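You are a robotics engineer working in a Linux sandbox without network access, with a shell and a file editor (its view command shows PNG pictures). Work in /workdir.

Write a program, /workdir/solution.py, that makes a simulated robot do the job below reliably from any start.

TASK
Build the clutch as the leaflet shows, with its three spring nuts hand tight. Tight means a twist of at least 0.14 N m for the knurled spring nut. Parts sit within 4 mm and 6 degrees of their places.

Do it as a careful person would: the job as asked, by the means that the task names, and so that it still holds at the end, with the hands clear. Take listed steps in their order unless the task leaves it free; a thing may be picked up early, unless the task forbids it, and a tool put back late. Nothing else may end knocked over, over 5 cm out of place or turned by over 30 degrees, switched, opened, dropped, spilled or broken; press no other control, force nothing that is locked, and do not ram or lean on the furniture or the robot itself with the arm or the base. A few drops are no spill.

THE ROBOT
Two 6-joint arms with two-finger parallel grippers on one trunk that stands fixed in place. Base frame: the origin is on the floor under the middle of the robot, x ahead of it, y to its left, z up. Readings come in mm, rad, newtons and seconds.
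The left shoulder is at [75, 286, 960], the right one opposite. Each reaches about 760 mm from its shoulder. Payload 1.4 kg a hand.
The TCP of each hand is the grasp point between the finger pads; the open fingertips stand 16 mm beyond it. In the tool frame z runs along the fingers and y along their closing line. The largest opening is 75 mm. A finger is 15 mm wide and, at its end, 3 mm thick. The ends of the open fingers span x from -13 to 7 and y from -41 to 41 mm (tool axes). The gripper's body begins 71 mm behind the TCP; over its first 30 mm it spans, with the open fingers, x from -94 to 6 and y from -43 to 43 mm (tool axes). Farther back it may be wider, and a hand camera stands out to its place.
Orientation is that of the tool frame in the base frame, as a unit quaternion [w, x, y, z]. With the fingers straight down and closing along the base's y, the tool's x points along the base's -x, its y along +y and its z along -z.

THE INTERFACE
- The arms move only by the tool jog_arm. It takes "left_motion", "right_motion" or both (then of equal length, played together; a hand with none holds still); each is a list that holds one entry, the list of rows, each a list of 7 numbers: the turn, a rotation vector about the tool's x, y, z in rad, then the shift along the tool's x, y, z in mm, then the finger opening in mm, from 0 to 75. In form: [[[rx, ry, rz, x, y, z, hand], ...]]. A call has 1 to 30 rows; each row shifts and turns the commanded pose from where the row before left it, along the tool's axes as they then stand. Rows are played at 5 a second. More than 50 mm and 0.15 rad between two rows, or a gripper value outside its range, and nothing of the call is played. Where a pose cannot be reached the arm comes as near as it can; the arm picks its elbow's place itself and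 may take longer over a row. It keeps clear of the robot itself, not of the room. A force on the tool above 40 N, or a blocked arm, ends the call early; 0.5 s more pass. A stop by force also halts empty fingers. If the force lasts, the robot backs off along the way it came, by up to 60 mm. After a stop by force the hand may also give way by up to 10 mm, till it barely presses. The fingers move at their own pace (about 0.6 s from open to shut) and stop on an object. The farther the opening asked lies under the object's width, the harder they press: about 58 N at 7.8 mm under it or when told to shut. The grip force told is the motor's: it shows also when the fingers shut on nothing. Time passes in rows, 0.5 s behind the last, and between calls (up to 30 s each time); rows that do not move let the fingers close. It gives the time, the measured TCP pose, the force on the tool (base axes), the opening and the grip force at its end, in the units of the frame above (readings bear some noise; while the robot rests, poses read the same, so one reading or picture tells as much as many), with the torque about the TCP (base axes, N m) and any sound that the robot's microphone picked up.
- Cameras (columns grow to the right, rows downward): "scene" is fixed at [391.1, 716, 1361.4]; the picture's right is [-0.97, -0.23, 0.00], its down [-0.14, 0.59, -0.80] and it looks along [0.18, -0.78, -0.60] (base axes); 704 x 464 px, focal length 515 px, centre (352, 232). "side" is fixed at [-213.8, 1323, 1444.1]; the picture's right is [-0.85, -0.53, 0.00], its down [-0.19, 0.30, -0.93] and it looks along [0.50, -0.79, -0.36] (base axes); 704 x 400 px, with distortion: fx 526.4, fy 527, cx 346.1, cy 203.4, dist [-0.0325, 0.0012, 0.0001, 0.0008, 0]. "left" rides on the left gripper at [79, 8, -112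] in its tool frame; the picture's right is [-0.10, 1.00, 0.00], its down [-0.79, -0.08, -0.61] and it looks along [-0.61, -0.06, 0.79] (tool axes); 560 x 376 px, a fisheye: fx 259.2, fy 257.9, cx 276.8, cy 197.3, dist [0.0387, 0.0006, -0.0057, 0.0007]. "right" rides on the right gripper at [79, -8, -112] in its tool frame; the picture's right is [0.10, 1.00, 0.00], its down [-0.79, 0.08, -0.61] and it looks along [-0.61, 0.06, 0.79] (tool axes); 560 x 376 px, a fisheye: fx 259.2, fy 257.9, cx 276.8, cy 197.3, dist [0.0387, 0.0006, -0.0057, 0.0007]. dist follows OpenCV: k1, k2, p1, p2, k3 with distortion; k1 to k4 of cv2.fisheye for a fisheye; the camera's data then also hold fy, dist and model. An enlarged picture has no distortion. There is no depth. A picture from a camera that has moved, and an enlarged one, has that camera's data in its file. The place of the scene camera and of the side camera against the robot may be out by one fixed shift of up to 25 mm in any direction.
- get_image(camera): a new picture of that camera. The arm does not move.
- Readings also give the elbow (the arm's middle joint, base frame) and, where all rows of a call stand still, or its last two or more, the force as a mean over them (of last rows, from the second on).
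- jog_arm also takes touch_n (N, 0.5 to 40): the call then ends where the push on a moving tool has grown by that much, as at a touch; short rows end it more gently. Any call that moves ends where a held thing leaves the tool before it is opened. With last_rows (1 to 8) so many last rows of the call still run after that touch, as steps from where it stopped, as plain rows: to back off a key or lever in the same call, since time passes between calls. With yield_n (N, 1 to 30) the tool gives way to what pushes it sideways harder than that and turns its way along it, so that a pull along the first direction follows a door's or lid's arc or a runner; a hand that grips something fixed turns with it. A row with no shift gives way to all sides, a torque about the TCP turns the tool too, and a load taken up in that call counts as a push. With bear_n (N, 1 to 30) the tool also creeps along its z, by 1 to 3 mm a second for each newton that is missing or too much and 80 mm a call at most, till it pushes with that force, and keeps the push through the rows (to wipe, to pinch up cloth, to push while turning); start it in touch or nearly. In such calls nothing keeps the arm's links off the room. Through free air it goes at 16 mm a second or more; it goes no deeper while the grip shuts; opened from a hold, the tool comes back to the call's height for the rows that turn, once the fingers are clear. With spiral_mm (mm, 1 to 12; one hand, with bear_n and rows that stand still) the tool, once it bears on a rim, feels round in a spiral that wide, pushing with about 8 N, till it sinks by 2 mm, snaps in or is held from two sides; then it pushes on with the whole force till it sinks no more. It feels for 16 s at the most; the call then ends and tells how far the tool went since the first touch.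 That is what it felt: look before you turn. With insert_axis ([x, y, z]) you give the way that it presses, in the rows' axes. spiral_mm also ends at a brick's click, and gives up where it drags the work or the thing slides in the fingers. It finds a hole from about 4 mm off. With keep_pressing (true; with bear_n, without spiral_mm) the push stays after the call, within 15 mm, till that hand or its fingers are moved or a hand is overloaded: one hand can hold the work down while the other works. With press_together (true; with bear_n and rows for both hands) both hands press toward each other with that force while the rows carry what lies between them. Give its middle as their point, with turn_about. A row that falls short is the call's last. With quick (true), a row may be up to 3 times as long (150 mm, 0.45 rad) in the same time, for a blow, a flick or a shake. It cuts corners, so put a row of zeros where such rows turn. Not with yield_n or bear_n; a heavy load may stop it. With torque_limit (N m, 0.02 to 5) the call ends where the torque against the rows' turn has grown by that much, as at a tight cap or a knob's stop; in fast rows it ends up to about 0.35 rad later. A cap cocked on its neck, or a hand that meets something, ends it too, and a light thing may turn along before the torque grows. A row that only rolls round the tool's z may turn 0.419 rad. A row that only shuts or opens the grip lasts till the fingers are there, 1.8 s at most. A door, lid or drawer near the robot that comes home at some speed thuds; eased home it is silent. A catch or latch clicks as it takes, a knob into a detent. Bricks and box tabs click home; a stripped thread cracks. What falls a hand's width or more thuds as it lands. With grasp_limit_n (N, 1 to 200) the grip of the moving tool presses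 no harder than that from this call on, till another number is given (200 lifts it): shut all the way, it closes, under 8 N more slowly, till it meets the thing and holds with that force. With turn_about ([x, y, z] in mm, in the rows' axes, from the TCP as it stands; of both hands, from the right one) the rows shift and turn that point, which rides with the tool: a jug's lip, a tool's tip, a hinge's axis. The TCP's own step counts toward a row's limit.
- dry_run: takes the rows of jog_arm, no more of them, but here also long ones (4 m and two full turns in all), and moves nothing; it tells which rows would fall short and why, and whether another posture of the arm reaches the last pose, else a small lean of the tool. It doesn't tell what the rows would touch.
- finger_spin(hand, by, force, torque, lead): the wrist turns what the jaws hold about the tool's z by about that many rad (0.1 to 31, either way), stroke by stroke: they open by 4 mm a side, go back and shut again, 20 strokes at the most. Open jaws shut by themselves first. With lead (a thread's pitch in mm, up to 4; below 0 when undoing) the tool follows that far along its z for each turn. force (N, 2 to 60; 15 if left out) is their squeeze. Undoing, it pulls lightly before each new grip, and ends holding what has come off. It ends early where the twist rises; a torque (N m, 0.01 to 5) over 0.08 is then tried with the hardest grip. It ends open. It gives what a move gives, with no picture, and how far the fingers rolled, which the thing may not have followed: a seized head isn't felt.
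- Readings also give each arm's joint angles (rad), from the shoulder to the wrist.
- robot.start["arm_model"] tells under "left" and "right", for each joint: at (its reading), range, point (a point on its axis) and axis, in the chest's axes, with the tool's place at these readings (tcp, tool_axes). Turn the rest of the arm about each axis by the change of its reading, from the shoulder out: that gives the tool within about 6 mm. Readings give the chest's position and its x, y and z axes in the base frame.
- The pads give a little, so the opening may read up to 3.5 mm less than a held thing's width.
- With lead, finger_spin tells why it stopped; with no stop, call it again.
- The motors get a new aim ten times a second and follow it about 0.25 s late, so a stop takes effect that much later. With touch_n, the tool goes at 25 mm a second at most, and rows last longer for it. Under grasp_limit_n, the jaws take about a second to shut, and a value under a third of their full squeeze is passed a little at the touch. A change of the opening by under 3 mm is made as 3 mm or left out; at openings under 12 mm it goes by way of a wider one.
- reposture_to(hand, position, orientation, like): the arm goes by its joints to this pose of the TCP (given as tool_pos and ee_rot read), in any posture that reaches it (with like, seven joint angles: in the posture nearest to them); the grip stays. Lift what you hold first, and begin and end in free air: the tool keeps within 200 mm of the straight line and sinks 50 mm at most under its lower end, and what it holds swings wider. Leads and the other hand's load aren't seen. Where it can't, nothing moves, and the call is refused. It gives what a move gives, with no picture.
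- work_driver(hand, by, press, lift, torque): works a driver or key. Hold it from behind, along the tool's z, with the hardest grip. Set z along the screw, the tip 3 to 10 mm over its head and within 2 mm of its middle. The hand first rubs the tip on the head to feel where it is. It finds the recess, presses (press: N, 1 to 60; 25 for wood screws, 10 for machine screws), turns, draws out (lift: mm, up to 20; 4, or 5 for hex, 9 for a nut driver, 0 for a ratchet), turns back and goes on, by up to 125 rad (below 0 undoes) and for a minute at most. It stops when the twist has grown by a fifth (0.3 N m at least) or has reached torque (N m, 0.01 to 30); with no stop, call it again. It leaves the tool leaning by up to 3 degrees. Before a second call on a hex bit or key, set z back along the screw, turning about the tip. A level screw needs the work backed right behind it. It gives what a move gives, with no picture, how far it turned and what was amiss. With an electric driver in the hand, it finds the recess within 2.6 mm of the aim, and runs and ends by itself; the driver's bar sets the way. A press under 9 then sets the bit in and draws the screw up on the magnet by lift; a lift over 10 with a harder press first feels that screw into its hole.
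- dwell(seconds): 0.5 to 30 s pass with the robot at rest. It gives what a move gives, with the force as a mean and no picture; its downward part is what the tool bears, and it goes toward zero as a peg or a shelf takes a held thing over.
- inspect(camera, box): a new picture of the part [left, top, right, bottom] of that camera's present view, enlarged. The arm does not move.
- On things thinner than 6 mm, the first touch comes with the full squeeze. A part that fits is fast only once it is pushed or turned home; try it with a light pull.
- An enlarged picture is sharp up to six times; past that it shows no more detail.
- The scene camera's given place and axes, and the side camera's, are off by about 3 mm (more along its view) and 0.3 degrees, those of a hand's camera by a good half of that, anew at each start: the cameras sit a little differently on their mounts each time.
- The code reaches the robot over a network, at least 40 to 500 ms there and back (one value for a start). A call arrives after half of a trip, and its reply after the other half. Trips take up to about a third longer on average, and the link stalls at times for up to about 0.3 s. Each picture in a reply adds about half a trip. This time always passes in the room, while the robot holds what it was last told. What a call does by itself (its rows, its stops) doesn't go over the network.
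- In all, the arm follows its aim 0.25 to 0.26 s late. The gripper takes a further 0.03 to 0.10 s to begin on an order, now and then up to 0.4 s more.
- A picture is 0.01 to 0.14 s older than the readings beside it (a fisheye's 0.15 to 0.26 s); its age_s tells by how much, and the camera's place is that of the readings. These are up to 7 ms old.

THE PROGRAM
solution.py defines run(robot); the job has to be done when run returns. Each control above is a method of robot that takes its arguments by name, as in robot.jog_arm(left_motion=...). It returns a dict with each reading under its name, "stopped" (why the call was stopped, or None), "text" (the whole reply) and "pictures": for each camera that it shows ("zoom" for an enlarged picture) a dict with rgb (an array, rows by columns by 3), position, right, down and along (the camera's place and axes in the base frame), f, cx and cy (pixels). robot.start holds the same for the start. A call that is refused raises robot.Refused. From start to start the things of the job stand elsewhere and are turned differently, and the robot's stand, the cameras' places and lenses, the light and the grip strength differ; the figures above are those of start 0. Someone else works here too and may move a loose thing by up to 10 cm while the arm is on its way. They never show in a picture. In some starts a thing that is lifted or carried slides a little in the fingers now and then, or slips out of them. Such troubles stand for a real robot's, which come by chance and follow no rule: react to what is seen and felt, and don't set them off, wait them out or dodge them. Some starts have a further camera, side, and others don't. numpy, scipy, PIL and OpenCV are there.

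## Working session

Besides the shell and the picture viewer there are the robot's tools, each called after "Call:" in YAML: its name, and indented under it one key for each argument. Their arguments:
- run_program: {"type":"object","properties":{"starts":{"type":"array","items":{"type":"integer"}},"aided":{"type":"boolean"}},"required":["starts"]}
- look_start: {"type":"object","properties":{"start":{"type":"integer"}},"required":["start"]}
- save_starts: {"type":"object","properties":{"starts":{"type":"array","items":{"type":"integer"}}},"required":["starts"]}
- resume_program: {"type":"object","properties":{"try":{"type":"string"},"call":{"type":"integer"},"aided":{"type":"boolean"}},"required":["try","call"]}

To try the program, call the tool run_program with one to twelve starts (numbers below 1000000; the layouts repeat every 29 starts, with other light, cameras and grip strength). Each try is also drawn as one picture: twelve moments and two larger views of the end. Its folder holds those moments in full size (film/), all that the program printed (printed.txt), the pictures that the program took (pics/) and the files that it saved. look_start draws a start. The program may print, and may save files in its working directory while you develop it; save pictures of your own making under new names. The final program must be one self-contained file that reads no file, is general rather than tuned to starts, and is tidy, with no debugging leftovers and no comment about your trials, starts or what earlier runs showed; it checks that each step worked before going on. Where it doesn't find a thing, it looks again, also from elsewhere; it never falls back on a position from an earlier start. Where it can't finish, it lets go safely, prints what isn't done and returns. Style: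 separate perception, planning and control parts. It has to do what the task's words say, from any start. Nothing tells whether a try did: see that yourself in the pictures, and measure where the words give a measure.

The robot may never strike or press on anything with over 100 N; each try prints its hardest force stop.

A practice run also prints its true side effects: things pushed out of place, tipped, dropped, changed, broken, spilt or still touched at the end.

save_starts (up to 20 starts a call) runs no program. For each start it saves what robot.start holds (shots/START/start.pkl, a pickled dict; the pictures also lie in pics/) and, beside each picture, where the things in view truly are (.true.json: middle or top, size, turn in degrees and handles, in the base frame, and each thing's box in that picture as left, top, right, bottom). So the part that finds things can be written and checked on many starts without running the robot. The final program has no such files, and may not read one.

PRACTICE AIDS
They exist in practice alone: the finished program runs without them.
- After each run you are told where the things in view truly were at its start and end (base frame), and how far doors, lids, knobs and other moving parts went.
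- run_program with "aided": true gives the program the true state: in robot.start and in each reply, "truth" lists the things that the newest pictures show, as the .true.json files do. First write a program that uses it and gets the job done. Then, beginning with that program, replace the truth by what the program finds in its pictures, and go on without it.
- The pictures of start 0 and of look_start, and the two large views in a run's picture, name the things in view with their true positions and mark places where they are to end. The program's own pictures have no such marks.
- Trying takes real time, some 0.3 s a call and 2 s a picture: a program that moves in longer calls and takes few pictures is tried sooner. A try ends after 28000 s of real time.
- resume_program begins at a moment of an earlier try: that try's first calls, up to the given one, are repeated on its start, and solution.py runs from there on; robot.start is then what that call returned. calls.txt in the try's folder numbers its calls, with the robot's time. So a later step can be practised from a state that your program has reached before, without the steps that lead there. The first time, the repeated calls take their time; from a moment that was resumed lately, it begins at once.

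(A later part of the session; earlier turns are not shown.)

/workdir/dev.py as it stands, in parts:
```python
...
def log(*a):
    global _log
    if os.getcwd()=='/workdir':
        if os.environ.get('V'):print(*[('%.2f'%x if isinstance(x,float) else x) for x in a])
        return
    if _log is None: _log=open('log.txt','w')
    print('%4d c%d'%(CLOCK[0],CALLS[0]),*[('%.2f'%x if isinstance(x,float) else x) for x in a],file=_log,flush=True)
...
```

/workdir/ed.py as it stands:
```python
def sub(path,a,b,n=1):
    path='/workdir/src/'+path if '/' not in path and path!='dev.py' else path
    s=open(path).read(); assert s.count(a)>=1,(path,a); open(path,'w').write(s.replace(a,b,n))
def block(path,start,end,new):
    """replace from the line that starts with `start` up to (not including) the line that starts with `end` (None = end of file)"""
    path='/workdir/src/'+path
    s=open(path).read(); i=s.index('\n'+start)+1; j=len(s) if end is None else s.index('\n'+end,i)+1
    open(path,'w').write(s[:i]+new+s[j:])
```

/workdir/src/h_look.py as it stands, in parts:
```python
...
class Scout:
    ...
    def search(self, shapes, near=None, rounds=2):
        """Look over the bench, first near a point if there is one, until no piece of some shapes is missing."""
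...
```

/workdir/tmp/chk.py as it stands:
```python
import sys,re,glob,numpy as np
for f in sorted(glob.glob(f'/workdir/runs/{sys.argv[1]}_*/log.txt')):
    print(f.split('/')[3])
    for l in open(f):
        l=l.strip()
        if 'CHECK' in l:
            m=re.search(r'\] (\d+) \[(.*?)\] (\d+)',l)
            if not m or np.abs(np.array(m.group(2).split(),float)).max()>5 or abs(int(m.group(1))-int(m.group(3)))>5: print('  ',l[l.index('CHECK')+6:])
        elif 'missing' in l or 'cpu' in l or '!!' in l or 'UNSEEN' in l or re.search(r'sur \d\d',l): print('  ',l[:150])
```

Call:
run_program:
  starts: [116,120,121,122,125,126,127,130,133,135,140,141]
  aided: true

```text
start 116: the program ran to its end; ended at 1602 s after 1127 calls; force stops 0; side effects: none; picture: runs/026_start116/film.png
truly, at the start (base frame, mm): clutch basket middle [604.0, -52.0, 786.0], turned -95.0 degrees; friction plate middle [504.0, 128.0, 760.0], turned -89.0 degrees; steel plate middle [501.0, 278.0, 759.0], turned -89.0 degrees; friction plate middle [651.0, 281.0, 760.0], turned -89.0 degrees; steel plate middle [654.0, 131.0, 759.0], turned -89.0 degrees; friction plate middle [670.0, -240.0, 760.0], turned -90.0 degrees; clutch lifter middle [564.0, -283.0, 759.0], turned -17.0 degrees; pressure plate middle [670.0, -390.0, 770.0], turned -90.0 degrees; spring cup middle [524.0, -173.0, 760.0], turned 66.0 degrees; clutch spring middle [456.0, -143.0, 748.0], turned 37.0 degrees; spring cup middle [534.0, -380.0, 760.0], turned -122.0 degrees; clutch spring middle [451.0, -310.0, 765.0], turned -150.0 degrees; spring cup middle [580.0, -326.0, 760.0], turned -173.0 degrees; clutch spring middle [486.0, -374.0, 765.0], turned -10.0 degrees; knurled spring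 nut middle [441.0, -275.0, 749.0], turned 91.0 degrees; knurled spring nut middle [583.0, -415.0, 755.0], turned -15.0 degrees
truly, at the end (base frame, mm): clutch basket middle [604.0, -52.0, 786.0], turned -95.0 degrees; friction plate middle [603.0, -52.0, 789.0], turned -140.0 degrees; steel plate middle [604.0, -52.0, 786.0], turned -70.0 degrees; friction plate middle [602.0, -54.0, 809.0], turned -50.0 degrees; steel plate middle [609.0, -38.0, 806.0], turned -56.0 degrees; friction plate middle [604.0, -51.0, 784.0], turned -140.0 degrees; clutch lifter middle [564.0, -283.0, 759.0], turned -17.0 degrees; pressure plate middle [670.0, -390.0, 770.0], turned -90.0 degrees; spring cup middle [524.0, -173.0, 760.0], turned 66.0 degrees; clutch spring middle [456.0, -143.0, 748.0], turned 37.0 degrees; spring cup middle [534.0, -380.0, 760.0], turned -122.0 degrees; clutch spring middle [451.0, -310.0, 765.0], turned -150.0 degrees; spring cup middle [580.0, -326.0, 760.0], turned -173.0 degrees; clutch spring middle [486.0, -374.0, 765.0], turned -10.0 degrees; knurled spring nut middle [441.0, -275.0, 749.0], turned 91.0 degrees; knurled spring nut middle [583.0, -415.0, 755.0], turned -15.0 degrees
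Not done, as the steel plate could not be fitted. Not fitted: 1 x steel plate, 1 x friction plate, 1 x clutch lifter, 1 x pressure plate, 3 x spring cup, 3 x clutch spring, 3 x knurled spring nut

start 120: the program ran to its end; ended at 322 s after 254 calls; force stops 0; side effects: none; picture: runs/026_start120/film.png
truly, at the start (base frame, mm): clutch basket middle [665.0, 45.0, 786.0], turned -82.0 degrees; friction plate middle [524.0, 228.0, 760.0], turned -89.0 degrees; steel plate middle [521.0, 378.0, 759.0], turned -89.0 degrees; friction plate middle [671.0, 381.0, 760.0], turned -89.0 degrees; steel plate middle [674.0, 231.0, 759.0], turned -89.0 degrees; friction plate middle [670.0, -140.0, 760.0], turned -90.0 degrees; clutch lifter middle [558.0, -274.0, 759.0], turned -108.0 degrees; pressure plate middle [696.0, -321.0, 766.0], turned 65.0 degrees; spring cup middle [488.0, -49.0, 751.0], turned 9.0 degrees; clutch spring middle [433.0, -134.0, 748.0], turned 90.0 degrees; spring cup middle [485.0, -161.0, 760.0], turned -5.0 degrees; clutch spring middle [541.0, -167.0, 765.0], turned 154.0 degrees; spring cup middle [452.0, -318.0, 760.0], turned -28.0 degrees; clutch spring middle [585.0, -350.0, 765.0], turned 155.0 degrees; knurled spring nut middle [553.0, -126.0, 755.0], turned 119.0 degrees; knurled spring nut middle [537.0, -342.0, 755.0], turned 172.0 degrees
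truly, at the end (base frame, mm): clutch basket middle [665.0, 45.0, 786.0], turned -82.0 degrees; friction plate middle [665.0, 45.0, 789.0], turned -37.0 degrees; steel plate middle [664.0, 46.0, 786.0], turned 157.0 degrees; friction plate middle [666.0, 46.0, 784.0], turned -172.0 degrees; steel plate middle [665.0, 45.0, 791.0], turned -57.0 degrees; friction plate middle [670.0, -140.0, 760.0], turned -90.0 degrees; clutch lifter middle [558.0, -274.0, 759.0], turned -108.0 degrees; pressure plate middle [696.0, -321.0, 766.0], turned 65.0 degrees; spring cup middle [488.0, -49.0, 751.0], turned 9.0 degrees; clutch spring middle [433.0, -134.0, 748.0], turned 90.0 degrees; spring cup middle [485.0, -161.0, 760.0], turned -5.0 degrees; clutch spring middle [541.0, -167.0, 765.0], turned 154.0 degrees; spring cup middle [452.0, -318.0, 760.0], turned -28.0 degrees; clutch spring middle [585.0, -350.0, 765.0], turned 155.0 degrees; knurled spring nut middle [553.0, -126.0, 755.0], turned 119.0 degrees; knurled spring nut middle [537.0, -342.0, 755.0], turned 172.0 degrees
Not done, as the friction plate could not be fitted. Not fitted: 1 x friction plate, 1 x clutch lifter, 1 x pressure plate, 3 x spring cup, 3 x clutch spring, 3 x knurled spring nut

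start 121: the program ran to its end; ended at 2048 s after 1090 calls; force stops 0; side effects: none; picture: runs/026_start121/film.png
truly, at the start (base frame, mm): clutch basket middle [528.0, 3.0, 786.0], turned -20.0 degrees; friction plate middle [470.0, 190.0, 760.0], turned -90.0 degrees; steel plate middle [470.0, 340.0, 759.0], turned -90.0 degrees; friction plate middle [620.0, 340.0, 760.0], turned -90.0 degrees; steel plate middle [620.0, 190.0, 759.0], turned -90.0 degrees; friction plate middle [620.0, -190.0, 760.0], turned -90.0 degrees; clutch lifter middle [414.0, -355.0, 759.0], turned 50.0 degrees; pressure plate middle [599.0, -369.0, 766.0], turned 92.0 degrees; spring cup middle [372.0, -269.0, 751.0], turned 82.0 degrees; clutch spring middle [474.0, -177.0, 765.0], turned 12.0 degrees; spring cup middle [509.0, -343.0, 760.0], turned 61.0 degrees; clutch spring middle [430.0, -390.0, 765.0], turned 154.0 degrees; spring cup middle [513.0, -270.0, 760.0], turned 127.0 degrees; clutch spring middle [468.0, -331.0, 765.0], turned 176.0 degrees; knurled spring nut middle [423.0, -129.0, 755.0], turned -78.0 degrees; knurled spring nut middle [490.0, -221.0, 755.0], turned 47.0 degrees
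truly, at the end (base frame, mm): clutch basket middle [528.0, 3.0, 786.0], turned -20.0 degrees; friction plate middle [528.0, 2.0, 788.0], turned -65.0 degrees; steel plate middle [528.0, 3.0, 786.0], turned 148.0 degrees; friction plate middle [527.0, 2.0, 783.0], turned 160.0 degrees; steel plate middle [528.0, 2.0, 791.0], turned -67.0 degrees; friction plate middle [529.0, 2.0, 793.0], turned -110.0 degrees; clutch lifter middle [528.0, 3.0, 794.0], turned 70.0 degrees; pressure plate middle [527.0, 3.0, 808.0], turned 99.0 degrees; spring cup middle [543.0, -16.0, 800.0], turned 4.0 degrees; clutch spring middle [535.0, 26.0, 806.0], turned 33.0 degrees; spring cup middle [504.0, -1.0, 800.0], turned 99.0 degrees; clutch spring middle [543.0, -16.0, 806.0], turned -167.0 degrees; spring cup middle [536.0, 26.0, 800.0], turned 164.0 degrees; clutch spring middle [504.0, -2.0, 806.0], turned -144.0 degrees; knurled spring nut middle [536.0, 25.0, 829.0], turned -10.0 degrees; knurled spring nut middle [504.0, -1.0, 829.0], turned 77.0 degrees

start 122: the program ran to its end; ended at 1947 s after 1200 calls; force stops 0; side effects: none; picture: runs/026_start122/film.png
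truly, at the start (base frame, mm): clutch basket middle [550.0, 50.0, 786.0], turned -90.0 degrees; friction plate middle [463.0, 227.0, 760.0], turned -89.0 degrees; steel plate middle [460.0, 377.0, 759.0], turned -89.0 degrees; friction plate middle [610.0, 379.0, 760.0], turned -89.0 degrees; steel plate middle [613.0, 229.0, 759.0], turned -89.0 degrees; friction plate middle [620.0, -140.0, 760.0], turned -90.0 degrees; clutch lifter middle [410.0, -326.0, 759.0], turned -21.0 degrees; pressure plate middle [654.0, -346.0, 763.0], turned -36.0 degrees; spring cup middle [522.0, -44.0, 751.0], turned 0.0 degrees; clutch spring middle [453.0, -142.0, 765.0], turned 168.0 degrees; spring cup middle [507.0, -342.0, 760.0], turned -7.0 degrees; clutch spring middle [404.0, -279.0, 765.0], turned -62.0 degrees; spring cup middle [517.0, -271.0, 760.0], turned -4.0 degrees; clutch spring middle [502.0, -306.0, 765.0], turned 87.0 degrees; knurled spring nut middle [430.0, -81.0, 755.0], turned 22.0 degrees; knurled spring nut middle [548.0, -321.0, 755.0], turned -49.0 degrees
truly, at the end (base frame, mm): clutch basket middle [550.0, 50.0, 786.0], turned -90.0 degrees; friction plate middle [551.0, 50.0, 788.0], turned 0.0 degrees; steel plate middle [550.0, 49.0, 786.0], turned 138.0 degrees; friction plate middle [550.0, 49.0, 783.0], turned 180.0 degrees; steel plate middle [549.0, 48.0, 791.0], turned -55.0 degrees; friction plate middle [550.0, 50.0, 794.0], turned -90.0 degrees; clutch lifter middle [550.0, 50.0, 794.0], turned 39.0 degrees; pressure plate middle [549.0, 51.0, 808.0], turned 30.0 degrees; spring cup middle [538.0, 29.0, 800.0], turned -37.0 degrees; clutch spring middle [574.0, 51.0, 806.0], turned 177.0 degrees; spring cup middle [537.0,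 71.0, 800.0], turned 58.0 degrees; clutch spring middle [537.0, 71.0, 806.0], turned -48.0 degrees; spring cup middle [573.0, 50.0, 800.0], turned 42.0 degrees; clutch spring middle [539.0, 30.0, 806.0], turned 121.0 degrees; knurled spring nut middle [574.0, 50.0, 829.0], turned 109.0 degrees; knurled spring nut middle [538.0, 71.0, 829.0], turned 4.0 degrees

start 125: the program ran to its end; ended at 2457 s after 1466 calls; force stops 0; side effects: none; picture: runs/026_start125/film.png
truly, at the start (base frame, mm): clutch basket middle [488.0, 106.0, 786.0], turned 19.0 degrees; friction plate middle [365.0, 295.0, 760.0], turned -89.0 degrees; steel plate middle [362.0, 445.0, 759.0], turned -89.0 degrees; friction plate middle [512.0, 448.0, 760.0], turned -89.0 degrees; steel plate middle [515.0, 298.0, 759.0], turned -89.0 degrees; friction plate middle [520.0, -90.0, 760.0], turned -90.0 degrees; clutch lifter middle [338.0, -177.0, 759.0], turned 18.0 degrees; pressure plate middle [509.0, -227.0, 770.0], turned -71.0 degrees; spring cup middle [374.0, -41.0, 760.0], turned 81.0 degrees; clutch spring middle [418.0, -26.0, 765.0], turned -114.0 degrees; spring cup middle [410.0, -125.0, 760.0], turned -90.0 degrees; clutch spring middle [394.0, -295.0, 765.0], turned 96.0 degrees; spring cup middle [330.0, -107.0, 760.0], turned -139.0 degrees; clutch spring middle [281.0, -288.0, 748.0], turned 90.0 degrees; knurled spring nut middle [379.0, -79.0, 755.0], turned -99.0 degrees; knurled spring nut middle [381.0, -228.0, 755.0], turned -86.0 degrees
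truly, at the end (base frame, mm): clutch basket middle [488.0, 106.0, 786.0], turned 19.0 degrees; friction plate middle [489.0, 106.0, 783.0], turned -26.0 degrees; steel plate middle [488.0, 105.0, 786.0], turned -176.0 degrees; friction plate middle [488.0, 106.0, 794.0], turned 154.0 degrees; steel plate middle [487.0, 105.0, 791.0], turned -43.0 degrees; friction plate middle [488.0, 105.0, 788.0], turned -117.0 degrees; clutch lifter middle [488.0, 106.0, 794.0], turned 60.0 degrees; pressure plate middle [487.0, 106.0, 808.0], turned 19.0 degrees; spring cup middle [479.0, 129.0, 800.0], turned 89.0 degrees; clutch spring middle [472.0, 88.0, 806.0], turned -99.0 degrees; spring cup middle [511.0, 101.0, 800.0], turned -58.0 degrees; clutch spring middle [478.0, 129.0, 806.0], turned 117.0 degrees; spring cup middle [471.0, 88.0, 800.0], turned -68.0 degrees; clutch spring middle [511.0, 101.0, 806.0], turned -140.0 degrees; knurled spring nut middle [480.0, 129.0, 829.0], turned -25.0 degrees; knurled spring nut middle [472.0, 88.0, 829.0], turned -28.0 degrees

start 126: the program ran to its end; ended at 1869 s after 1144 calls; force stops 0; side effects: none; picture: runs/026_start126/film.png
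truly, at the start (base frame, mm): clutch basket middle [600.0, -50.0, 786.0], turned -90.0 degrees; friction plate middle [517.0, 140.0, 760.0], turned -92.0 degrees; steel plate middle [521.0, 290.0, 759.0], turned -92.0 degrees; friction plate middle [671.0, 285.0, 760.0], turned -92.0 degrees; steel plate middle [667.0, 135.0, 759.0], turned -92.0 degrees; friction plate middle [670.0, -240.0, 760.0], turned -90.0 degrees; clutch lifter middle [532.0, -299.0, 759.0], turned 79.0 degrees; pressure plate middle [670.0, -390.0, 770.0], turned -90.0 degrees; spring cup middle [555.0, -144.0, 751.0], turned -8.0 degrees; clutch spring middle [447.0, -162.0, 756.0], turned 10.0 degrees; spring cup middle [574.0, -253.0, 760.0], turned 162.0 degrees; clutch spring middle [589.0, -382.0, 765.0], turned -66.0 degrees; spring cup middle [571.0, -322.0, 760.0], turned 118.0 degrees; clutch spring middle [468.0, -430.0, 765.0], turned 114.0 degrees; knurled spring nut middle [480.0, -215.0, 755.0], turned -90.0 degrees; knurled spring nut middle [468.0, -302.0, 755.0], turned 178.0 degrees
truly, at the end (base frame, mm): clutch basket middle [600.0, -50.0, 786.0], turned -90.0 degrees; friction plate middle [599.0, -50.0, 788.0], turned -45.0 degrees; steel plate middle [600.0, -51.0, 786.0], turned 173.0 degrees; friction plate middle [600.0, -51.0, 783.0], turned -45.0 degrees; steel plate middle [600.0, -51.0, 791.0], turned -65.0 degrees; friction plate middle [600.0, -51.0, 793.0], turned -135.0 degrees; clutch lifter middle [600.0, -50.0, 794.0], turned 137.0 degrees; pressure plate middle [600.0, -50.0, 808.0], turned -90.0 degrees; spring cup middle [588.0, -71.0, 800.0], turned -117.0 degrees; clutch spring middle [624.0, -49.0, 806.0], turned 9.0 degrees; spring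 cup middle [623.0, -50.0, 800.0], turned -179.0 degrees; clutch spring middle [586.0, -29.0, 806.0], turned -27.0 degrees; spring cup middle [587.0, -29.0, 800.0], turned 107.0 degrees; clutch spring middle [588.0, -71.0, 806.0], turned 155.0 degrees; knurled spring nut middle [624.0, -50.0, 829.0], turned -47.0 degrees; knurled spring nut middle [588.0, -71.0, 829.0], turned 175.0 degrees

start 127: the program ran to its end; ended at 2138 s after 1337 calls; force stops 0; side effects: none; picture: runs/026_start127/film.png
truly, at the start (base frame, mm): clutch basket middle [595.0, 13.0, 786.0], turned 7.0 degrees; friction plate middle [516.0, 196.0, 760.0], turned -89.0 degrees; steel plate middle [513.0, 346.0, 759.0], turned -89.0 degrees; friction plate middle [663.0, 349.0, 760.0], turned -89.0 degrees; steel plate middle [666.0, 199.0, 759.0], turned -89.0 degrees; friction plate middle [670.0, -190.0, 760.0], turned -90.0 degrees; clutch lifter middle [536.0, -337.0, 759.0], turned -173.0 degrees; pressure plate middle [672.0, -358.0, 770.0], turned -136.0 degrees; spring cup middle [560.0, -165.0, 760.0], turned -90.0 degrees; clutch spring middle [480.0, -133.0, 765.0], turned -96.0 degrees; spring cup middle [532.0, -218.0, 760.0], turned -146.0 degrees; clutch spring middle [504.0, -258.0, 765.0], turned 99.0 degrees; spring cup middle [560.0, -285.0, 760.0], turned -90.0 degrees; clutch spring middle [560.0, -385.0, 765.0], turned -3.0 degrees; knurled spring nut middle [439.0, -373.0, 750.0], turned 71.0 degrees; knurled spring nut middle [478.0, -328.0, 755.0], turned 7.0 degrees
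truly, at the end (base frame, mm): clutch basket middle [595.0, 13.0, 786.0], turned 7.0 degrees; friction plate middle [595.0, 12.0, 788.0], turned -83.0 degrees; steel plate middle [596.0, 11.0, 786.0], turned -175.0 degrees; friction plate middle [594.0, 13.0, 783.0], turned -173.0 degrees; steel plate middle [594.0, 12.0, 791.0], turned -40.0 degrees; friction plate middle [595.0, 12.0, 793.0], turned -127.0 degrees; clutch lifter middle [595.0, 12.0, 794.0], turned -129.0 degrees; pressure plate middle [595.0, 13.0, 808.0], turned -114.0 degrees; spring cup middle [592.0, 36.0, 800.0], turned -36.0 degrees; clutch spring middle [591.0, 36.0, 806.0], turned -61.0 degrees; spring cup middle [576.0, -2.0, 800.0], turned -126.0 degrees; clutch spring middle [575.0, -3.0, 806.0], turned 110.0 degrees; spring cup middle [618.0, 3.0, 800.0], turned -73.0 degrees; clutch spring middle [617.0, 3.0, 806.0], turned 25.0 degrees; knurled spring nut middle [617.0, 3.0, 829.0], turned 14.0 degrees; knurled spring nut middle [576.0, -2.0, 829.0], turned 64.0 degrees

start 130: the program ran to its end; ended at 2842 s after 1834 calls; force stops 0; side effects: none; picture: runs/026_start130/film.png
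truly, at the start (base frame, mm): clutch basket middle [531.0, 114.0, 786.0], turned -176.0 degrees; friction plate middle [470.0, 290.0, 760.0], turned -90.0 degrees; steel plate middle [470.0, 440.0, 759.0], turned -90.0 degrees; friction plate middle [620.0, 440.0, 760.0], turned -90.0 degrees; steel plate middle [620.0, 290.0, 759.0], turned -90.0 degrees; friction plate middle [620.0, -70.0, 760.0], turned -83.0 degrees; clutch lifter middle [440.0, -170.0, 759.0], turned 56.0 degrees; pressure plate middle [652.0, -224.0, 770.0], turned -20.0 degrees; spring cup middle [476.0, -46.0, 760.0], turned 178.0 degrees; clutch spring middle [404.0, -29.0, 765.0], turned -156.0 degrees; spring cup middle [441.0, -226.0, 760.0], turned 38.0 degrees; clutch spring middle [527.0, -138.0, 765.0], turned 175.0 degrees; spring cup middle [544.0, -286.0, 760.0], turned -23.0 degrees; clutch spring middle [529.0, -103.0, 765.0], turned -84.0 degrees; knurled spring nut middle [404.0, -89.0, 755.0], turned 26.0 degrees; knurled spring nut middle [490.0, -168.0, 755.0], turned -161.0 degrees
truly, at the end (base frame, mm): clutch basket middle [531.0, 114.0, 786.0], turned -176.0 degrees; friction plate middle [532.0, 114.0, 788.0], turned -41.0 degrees; steel plate middle [531.0, 114.0, 786.0], turned 171.0 degrees; friction plate middle [531.0, 114.0, 783.0], turned -177.0 degrees; steel plate middle [532.0, 114.0, 791.0], turned -56.0 degrees; friction plate middle [532.0, 115.0, 793.0], turned -86.0 degrees; clutch lifter middle [531.0, 115.0, 794.0], turned 80.0 degrees; pressure plate middle [532.0, 116.0, 808.0], turned 64.0 degrees; spring cup middle [533.0, 91.0, 800.0], turned -180.0 degrees; clutch spring middle [533.0, 91.0, 806.0], turned -144.0 degrees; spring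 cup middle [551.0, 128.0, 800.0], turned 75.0 degrees; clutch spring middle [509.0, 126.0, 806.0], turned 176.0 degrees; spring cup middle [510.0, 126.0, 800.0], turned 4.0 degrees; clutch spring middle [552.0, 128.0, 806.0], turned -53.0 degrees; knurled spring nut middle [510.0, 125.0, 829.0], turned 40.0 degrees; knurled spring nut middle [533.0, 90.0, 829.0], turned -79.0 degrees

start 133: the program ran to its end; ended at 1367 s after 1015 calls; force stops 0; side effects: none; picture: runs/026_start133/film.png
truly, at the start (base frame, mm): clutch basket middle [624.0, 0.0, 786.0], turned -94.0 degrees; friction plate middle [520.0, 190.0, 760.0], turned -90.0 degrees; steel plate middle [520.0, 340.0, 759.0], turned -90.0 degrees; friction plate middle [670.0, 340.0, 760.0], turned -90.0 degrees; steel plate middle [670.0, 190.0, 759.0], turned -90.0 degrees; friction plate middle [670.0, -190.0, 760.0], turned -90.0 degrees; clutch lifter middle [569.0, -396.0, 759.0], turned 164.0 degrees; pressure plate middle [670.0, -340.0, 770.0], turned -90.0 degrees; spring cup middle [560.0, -165.0, 760.0], turned -90.0 degrees; clutch spring middle [451.0, -148.0, 765.0], turned -122.0 degrees; spring cup middle [502.0, -312.0, 760.0], turned 78.0 degrees; clutch spring middle [489.0, -219.0, 765.0], turned -143.0 degrees; spring cup middle [565.0, -317.0, 760.0], turned 6.0 degrees; clutch spring middle [502.0, -357.0, 765.0], turned 139.0 degrees; knurled spring nut middle [536.0, -111.0, 749.0], turned 179.0 degrees; knurled spring nut middle [464.0, -353.0, 755.0], turned -82.0 degrees
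truly, at the end (base frame, mm): clutch basket middle [624.0, 0.0, 786.0], turned -94.0 degrees; friction plate middle [625.0, 0.0, 789.0], turned -50.0 degrees; steel plate middle [624.0, 1.0, 786.0], turned 157.0 degrees; friction plate middle [624.0, 0.0, 784.0], turned 175.0 degrees; steel plate middle [624.0, 0.0, 791.0], turned -70.0 degrees; friction plate middle [624.0, 1.0, 794.0], turned -95.0 degrees; clutch lifter middle [624.0, 0.0, 794.0], turned -132.0 degrees; pressure plate middle [623.0, 1.0, 808.0], turned -95.0 degrees; spring cup middle [647.0, -1.0, 800.0], turned -86.0 degrees; clutch spring middle [647.0, 0.0, 806.0], turned -126.0 degrees; spring cup middle [613.0, 22.0, 800.0], turned 140.0 degrees; clutch spring middle [613.0, 22.0, 807.0], turned -127.0 degrees; spring cup middle [610.0, -19.0, 800.0], turned 29.0 degrees; clutch spring middle [609.0, -19.0, 807.0], turned 178.0 degrees; knurled spring nut middle [536.0, -111.0, 749.0], turned 179.0 degrees; knurled spring nut middle [614.0, 21.0, 835.0], turned -66.0 degrees

start 135: the program ran to its end; ended at 2055 s after 1153 calls; force stops 0; side effects: none; picture: runs/026_start135/film.png
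truly, at the start (base frame, mm): clutch basket middle [560.0, -119.0, 786.0], turned -176.0 degrees; friction plate middle [395.0, 61.0, 760.0], turned -88.0 degrees; steel plate middle [389.0, 211.0, 759.0], turned -88.0 degrees; friction plate middle [539.0, 217.0, 760.0], turned -88.0 degrees; steel plate middle [545.0, 67.0, 759.0], turned -88.0 degrees; friction plate middle [552.0, -295.0, 760.0], turned -91.0 degrees; clutch lifter middle [423.0, -497.0, 759.0], turned 136.0 degrees; pressure plate middle [540.0, -469.0, 768.0], turned 5.0 degrees; spring cup middle [400.0, -210.0, 751.0], turned -159.0 degrees; clutch spring middle [429.0, -263.0, 765.0], turned 168.0 degrees; spring cup middle [361.0, -429.0, 760.0], turned 130.0 degrees; clutch spring middle [403.0, -425.0, 765.0], turned -74.0 degrees; spring cup middle [414.0, -338.0, 760.0], turned 60.0 degrees; clutch spring middle [401.0, -387.0, 765.0], turned -91.0 degrees; knurled spring nut middle [363.0, -267.0, 755.0], turned -91.0 degrees; knurled spring nut middle [359.0, -309.0, 755.0], turned 95.0 degrees
truly, at the end (base frame, mm): clutch basket middle [560.0, -119.0, 786.0], turned -176.0 degrees; friction plate middle [561.0, -118.0, 788.0], turned -131.0 degrees; steel plate middle [560.0, -119.0, 786.0], turned -128.0 degrees; friction plate middle [560.0, -119.0, 783.0], turned -41.0 degrees; steel plate middle [560.0, -118.0, 791.0], turned -128.0 degrees; friction plate middle [561.0, -118.0, 794.0], turned -131.0 degrees; clutch lifter middle [560.0, -118.0, 794.0], turned 140.0 degrees; pressure plate middle [560.0, -117.0, 808.0], turned 63.0 degrees; spring cup middle [562.0, -142.0, 800.0], turned -116.0 degrees; clutch spring middle [563.0, -141.0, 806.0], turned 167.0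 degrees; spring cup middle [539.0, -107.0, 800.0], turned 163.0 degrees; clutch spring middle [538.0, -108.0, 806.0], turned -32.0 degrees; spring cup middle [580.0, -104.0, 800.0], turned 92.0 degrees; clutch spring middle [580.0, -104.0, 806.0], turned -67.0 degrees; knurled spring nut middle [562.0, -143.0, 829.0], turned -25.0 degrees; knurled spring nut middle [580.0, -105.0, 829.0], turned 157.0 degrees

start 140: the program ran to its end; ended at 1847 s after 1086 calls; force stops 0; side effects: none; picture: runs/026_start140/film.png
truly, at the start (base frame, mm): clutch basket middle [508.0, 110.0, 786.0], turned -14.0 degrees; friction plate middle [470.0, 290.0, 760.0], turned -90.0 degrees; steel plate middle [470.0, 440.0, 759.0], turned -90.0 degrees; friction plate middle [620.0, 440.0, 760.0], turned -90.0 degrees; steel plate middle [620.0, 290.0, 759.0], turned -90.0 degrees; friction plate middle [620.0, -90.0, 760.0], turned -90.0 degrees; clutch lifter middle [437.0, -299.0, 759.0], turned 92.0 degrees; pressure plate middle [620.0, -240.0, 770.0], turned -90.0 degrees; spring cup middle [372.0, -109.0, 751.0], turned 92.0 degrees; clutch spring middle [411.0, -31.0, 765.0], turned 35.0 degrees; spring cup middle [433.0, -202.0, 760.0], turned -111.0 degrees; clutch spring middle [536.0, -294.0, 765.0], turned 168.0 degrees; spring cup middle [530.0, -224.0, 760.0], turned -64.0 degrees; clutch spring middle [470.0, -185.0, 765.0], turned -90.0 degrees; knurled spring nut middle [513.0, -77.0, 755.0], turned 44.0 degrees; knurled spring nut middle [437.0, -141.0, 755.0], turned -2.0 degrees
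truly, at the end (base frame, mm): clutch basket middle [508.0, 110.0, 786.0], turned -14.0 degrees; friction plate middle [508.0, 109.0, 788.0], turned -59.0 degrees; steel plate middle [508.0, 109.0, 786.0], turned 166.0 degrees; friction plate middle [509.0, 109.0, 783.0], turned 166.0 degrees; steel plate middle [508.0, 109.0, 791.0], turned -62.0 degrees; friction plate middle [508.0, 110.0, 793.0], turned -105.0 degrees; clutch lifter middle [508.0, 109.0, 794.0], turned 109.0 degrees; pressure plate middle [507.0, 110.0, 808.0], turned -14.0 degrees; spring cup middle [525.0, 93.0, 800.0], turned -139.0 degrees; clutch spring middle [512.0, 134.0, 806.0], turned 58.0 degrees; spring cup middle [513.0, 133.0, 800.0], turned -76.0 degrees; clutch spring middle [525.0, 94.0, 806.0], turned -151.0 degrees; spring cup middle [484.0, 103.0, 800.0], turned -39.0 degrees; clutch spring middle [484.0, 103.0, 806.0], turned -62.0 degrees; knurled spring nut middle [514.0, 133.0, 829.0], turned 109.0 degrees; knurled spring nut middle [525.0, 93.0, 829.0], turned 16.0 degrees

start 141: the program ran to its end; ended at 675 s after 429 calls; force stops 0; side effects: none; picture: runs/026_start141/film.png
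truly, at the start (base frame, mm): clutch basket middle [648.0, -47.0, 786.0], turned 105.0 degrees; friction plate middle [520.0, 140.0, 760.0], turned -90.0 degrees; steel plate middle [520.0, 290.0, 759.0], turned -90.0 degrees; friction plate middle [670.0, 290.0, 760.0], turned -90.0 degrees; steel plate middle [670.0, 140.0, 759.0], turned -90.0 degrees; friction plate middle [670.0, -240.0, 760.0], turned -90.0 degrees; clutch lifter middle [520.0, -420.0, 759.0], turned -90.0 degrees; pressure plate middle [646.0, -361.0, 766.0], turned 177.0 degrees; spring cup middle [421.0, -318.0, 751.0], turned 95.0 degrees; clutch spring middle [511.0, -190.0, 765.0], turned 89.0 degrees; spring cup middle [476.0, -400.0, 760.0], turned -159.0 degrees; clutch spring middle [495.0, -268.0, 765.0], turned 141.0 degrees; spring cup middle [537.0, -296.0, 760.0], turned -32.0 degrees; clutch spring middle [520.0, -335.0, 765.0], turned -90.0 degrees; knurled spring nut middle [462.0, -231.0, 755.0], turned 178.0 degrees; knurled spring nut middle [536.0, -373.0, 755.0], turned 24.0 degrees
truly, at the end (base frame, mm): clutch basket middle [648.0, -47.0, 786.0], turned 105.0 degrees; friction plate middle [649.0, -48.0, 789.0], turned -120.0 degrees; steel plate middle [648.0, -48.0, 786.0], turned -27.0 degrees; friction plate middle [648.0, -47.0, 784.0], turned -75.0 degrees; steel plate middle [648.0, -48.0, 791.0], turned -63.0 degrees; friction plate middle [648.0, -48.0, 794.0], turned -120.0 degrees; clutch lifter middle [520.0, -420.0, 759.0], turned -90.0 degrees; pressure plate middle [646.0, -361.0, 766.0], turned 177.0 degrees; spring cup middle [421.0, -318.0, 751.0], turned 95.0 degrees; clutch spring middle [511.0, -190.0, 765.0], turned 89.0 degrees; spring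 cup middle [476.0, -400.0, 760.0], turned -159.0 degrees; clutch spring middle [495.0, -268.0, 765.0], turned 141.0 degrees; spring cup middle [537.0, -296.0, 760.0], turned -32.0 degrees; clutch spring middle [520.0, -335.0, 765.0], turned -90.0 degrees; knurled spring nut middle [462.0, -231.0, 755.0], turned 178.0 degrees; knurled spring nut middle [536.0, -373.0, 755.0], turned 24.0 degrees
Not done, as no clutch lifter was found. Not fitted: 1 x clutch lifter, 1 x pressure plate, 3 x spring cup, 3 x clutch spring, 3 x knurled spring nut
```

```bash
cd /workdir
cat > T <<'E'
#!/usr/bin/env python3
"""trouble summary of runs: T 026 [start...]"""
import sys,glob,re,itertools
for d in sorted(glob.glob(f'/workdir/runs/{sys.argv[1]}_*')):
    if sys.argv[2:] and d.split('start')[-1] not in sys.argv[2:]:continue
    L=open(d+'/log.txt').read().split('\n');cp='-';ev=[]
    for l in L:
        w=l.split()
        if 'CHECKPOINT' in l:cp=w[-1]
        m=re.search(r'(TROUBLE|GAVE UP|CRASH|BLOCKED|TIGHT False|resume refused)(.*)|(SURVEYED missing \[.+\])|(^\w+Error.*)',l)
        if m:
            t=(m.group(3) or m.group(4) or (m.group(1) if m.group(1) in('BLOCKED','CRASH','TIGHT False') else m.group(2).strip()))
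            for a in('the ','knurled spring ','clutch ','spring c',' plate'):t=t.replace(a,'c' if a=='spring c' else '')
            ev.append((cp,t[:60],w[0]))
        if 'MOVE' in l and 'rest False' not in l:ev.append((cp,'setdown',w[0]))
    out=[f"[{k[0]}]{g[0][2]}s {k[1]}"+(f' x{len(g)}' if len(g)>1 else '') for k,g in((k,list(g)) for k,g in itertools.groupby(ev,lambda e:e[:2]))]
    print(d.split('/')[-1],'cp',cp,' '.join(L[-2].split()[:1]+L[-2].split()[3:]),'|','; '.join(out[:14]))
E
chmod +x T; ./T 026
```

```text
026_start116 cp 3 1601 cpu 135.16 rss 211 | [0]130s friction slipped out of left hand; [0]199s reposture_to was refused: it found no way there; nothing mov x2; [0]202s right arm did not get to its goal; [0]202s reposture_to was refused: it found no way there; nothing mov; [0]243s fingers did not get around friction; [3]579s steel has not gone home; [3]693s fingers did not get around steel x10; [3]1595s steel cannot be gripped; [3]1595s steel could not be fitted
026_start120 cp 4 322 cpu 52.68 rss 207 | [4]285s friction cannot be gripped x12; [4]314s friction could not be fitted
026_start121 cp 15 2047 cpu 109.46 rss 206 | [15]1759s BLOCKED
026_start122 cp 15 1947 cpu 118.29 rss 204 | [9]666s setdown
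026_start125 cp 15 2457 cpu 175.97 rss 208 | [-]133s SURVEYED missing ['spring']; [0]173s friction slipped out of left hand; [9]804s cup has swung round in left hand; [9]827s cup had to be laid down; [12]1108s setdown; [12]1118s right arm did not get to its goal; [12]1136s setdown; [12]1145s right arm did not get to its goal; [12]1163s setdown; [12]1173s right arm did not get to its goal; [12]1190s setdown; [12]1200s right arm did not get to its goal; [12]1218s setdown; [12]1227s right arm did not get to its goal
026_start126 cp 15 1869 cpu 114.17 rss 202 | [4]329s friction cannot be gripped x4; [9]660s setdown
026_start127 cp 15 2137 cpu 128.36 rss 215 | [-]116s SURVEYED missing ['nut']; [5]403s lifter is no longer where it was; [5]432s setdown; [15]1729s nut moved as fingers came down; [15]1750s setdown; [15]1758s nut is no longer where it was; [15]1786s setdown
026_start130 cp 15 2841 cpu 185.94 rss 212 | [9]778s part in hand cannot be seen x10; [11]1604s spring is no longer where it was; [12]1754s BLOCKED x2; [13]1897s BLOCKED
026_start133 cp 14 1367 cpu 111.64 rss 212 | [7]593s BLOCKED; [14]1367s CRASH; [14]RecursionError:s RecursionError: maximum recursion depth exceeded
026_start135 cp 15 2054 cpu 113.01 rss 205 | [15]1674s BLOCKED x3
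026_start140 cp 15 1846 cpu 113.51 rss 212 | 
026_start141 cp 5 674 cpu 82.55 rss 204 | [-]141s SURVEYED missing ['lifter']; [0]167s friction slipped out of left hand; [5]663s no lifter was found
```

```bash
cd /workdir && ls && ls runs | tail -40 && wc -l src/*.py
```

```text
L
S
T
__pycache__
bak
chk.py
dev.py
dev0.py
ed.py
g1.py
g2.py
g3.py
g4.py
g5.py
g6.py
g7.py
j1.py
kin.py
mont.py
pfit.py
pics
r1.py
runs
shots
solution.py
src
start0
t1.py
t2.py
t3.py
t4.py
t5.py
tmp
tr.py
vis0.py
009_start2
010_start23
011_start2
012_start23
013_start23
014_start23
015_start23
016_start23
017_start15
017_start20
017_start3
018_start23
019_start23
020_start0
020_start4
021_start0
021_start1
021_start11
021_start16
021_start18
021_start20
021_start5
021_start6
022_start23
023_start23
024_start23
025_start2
025_start23
026_start116
026_start120
026_start121
026_start122
026_start125
026_start126
026_start127
026_start130
026_start133
026_start135
026_start140
026_start141
   106 src/a_geom.py
   482 src/b_shapes.py
   272 src/c_vision.py
   247 src/d_arm.py
   326 src/e_world.py
   331 src/f_plan.py
   304 src/g_control.py
   237 src/h_look.py
   231 src/i_work.py
   158 src/j_job.py
  2694 total
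```

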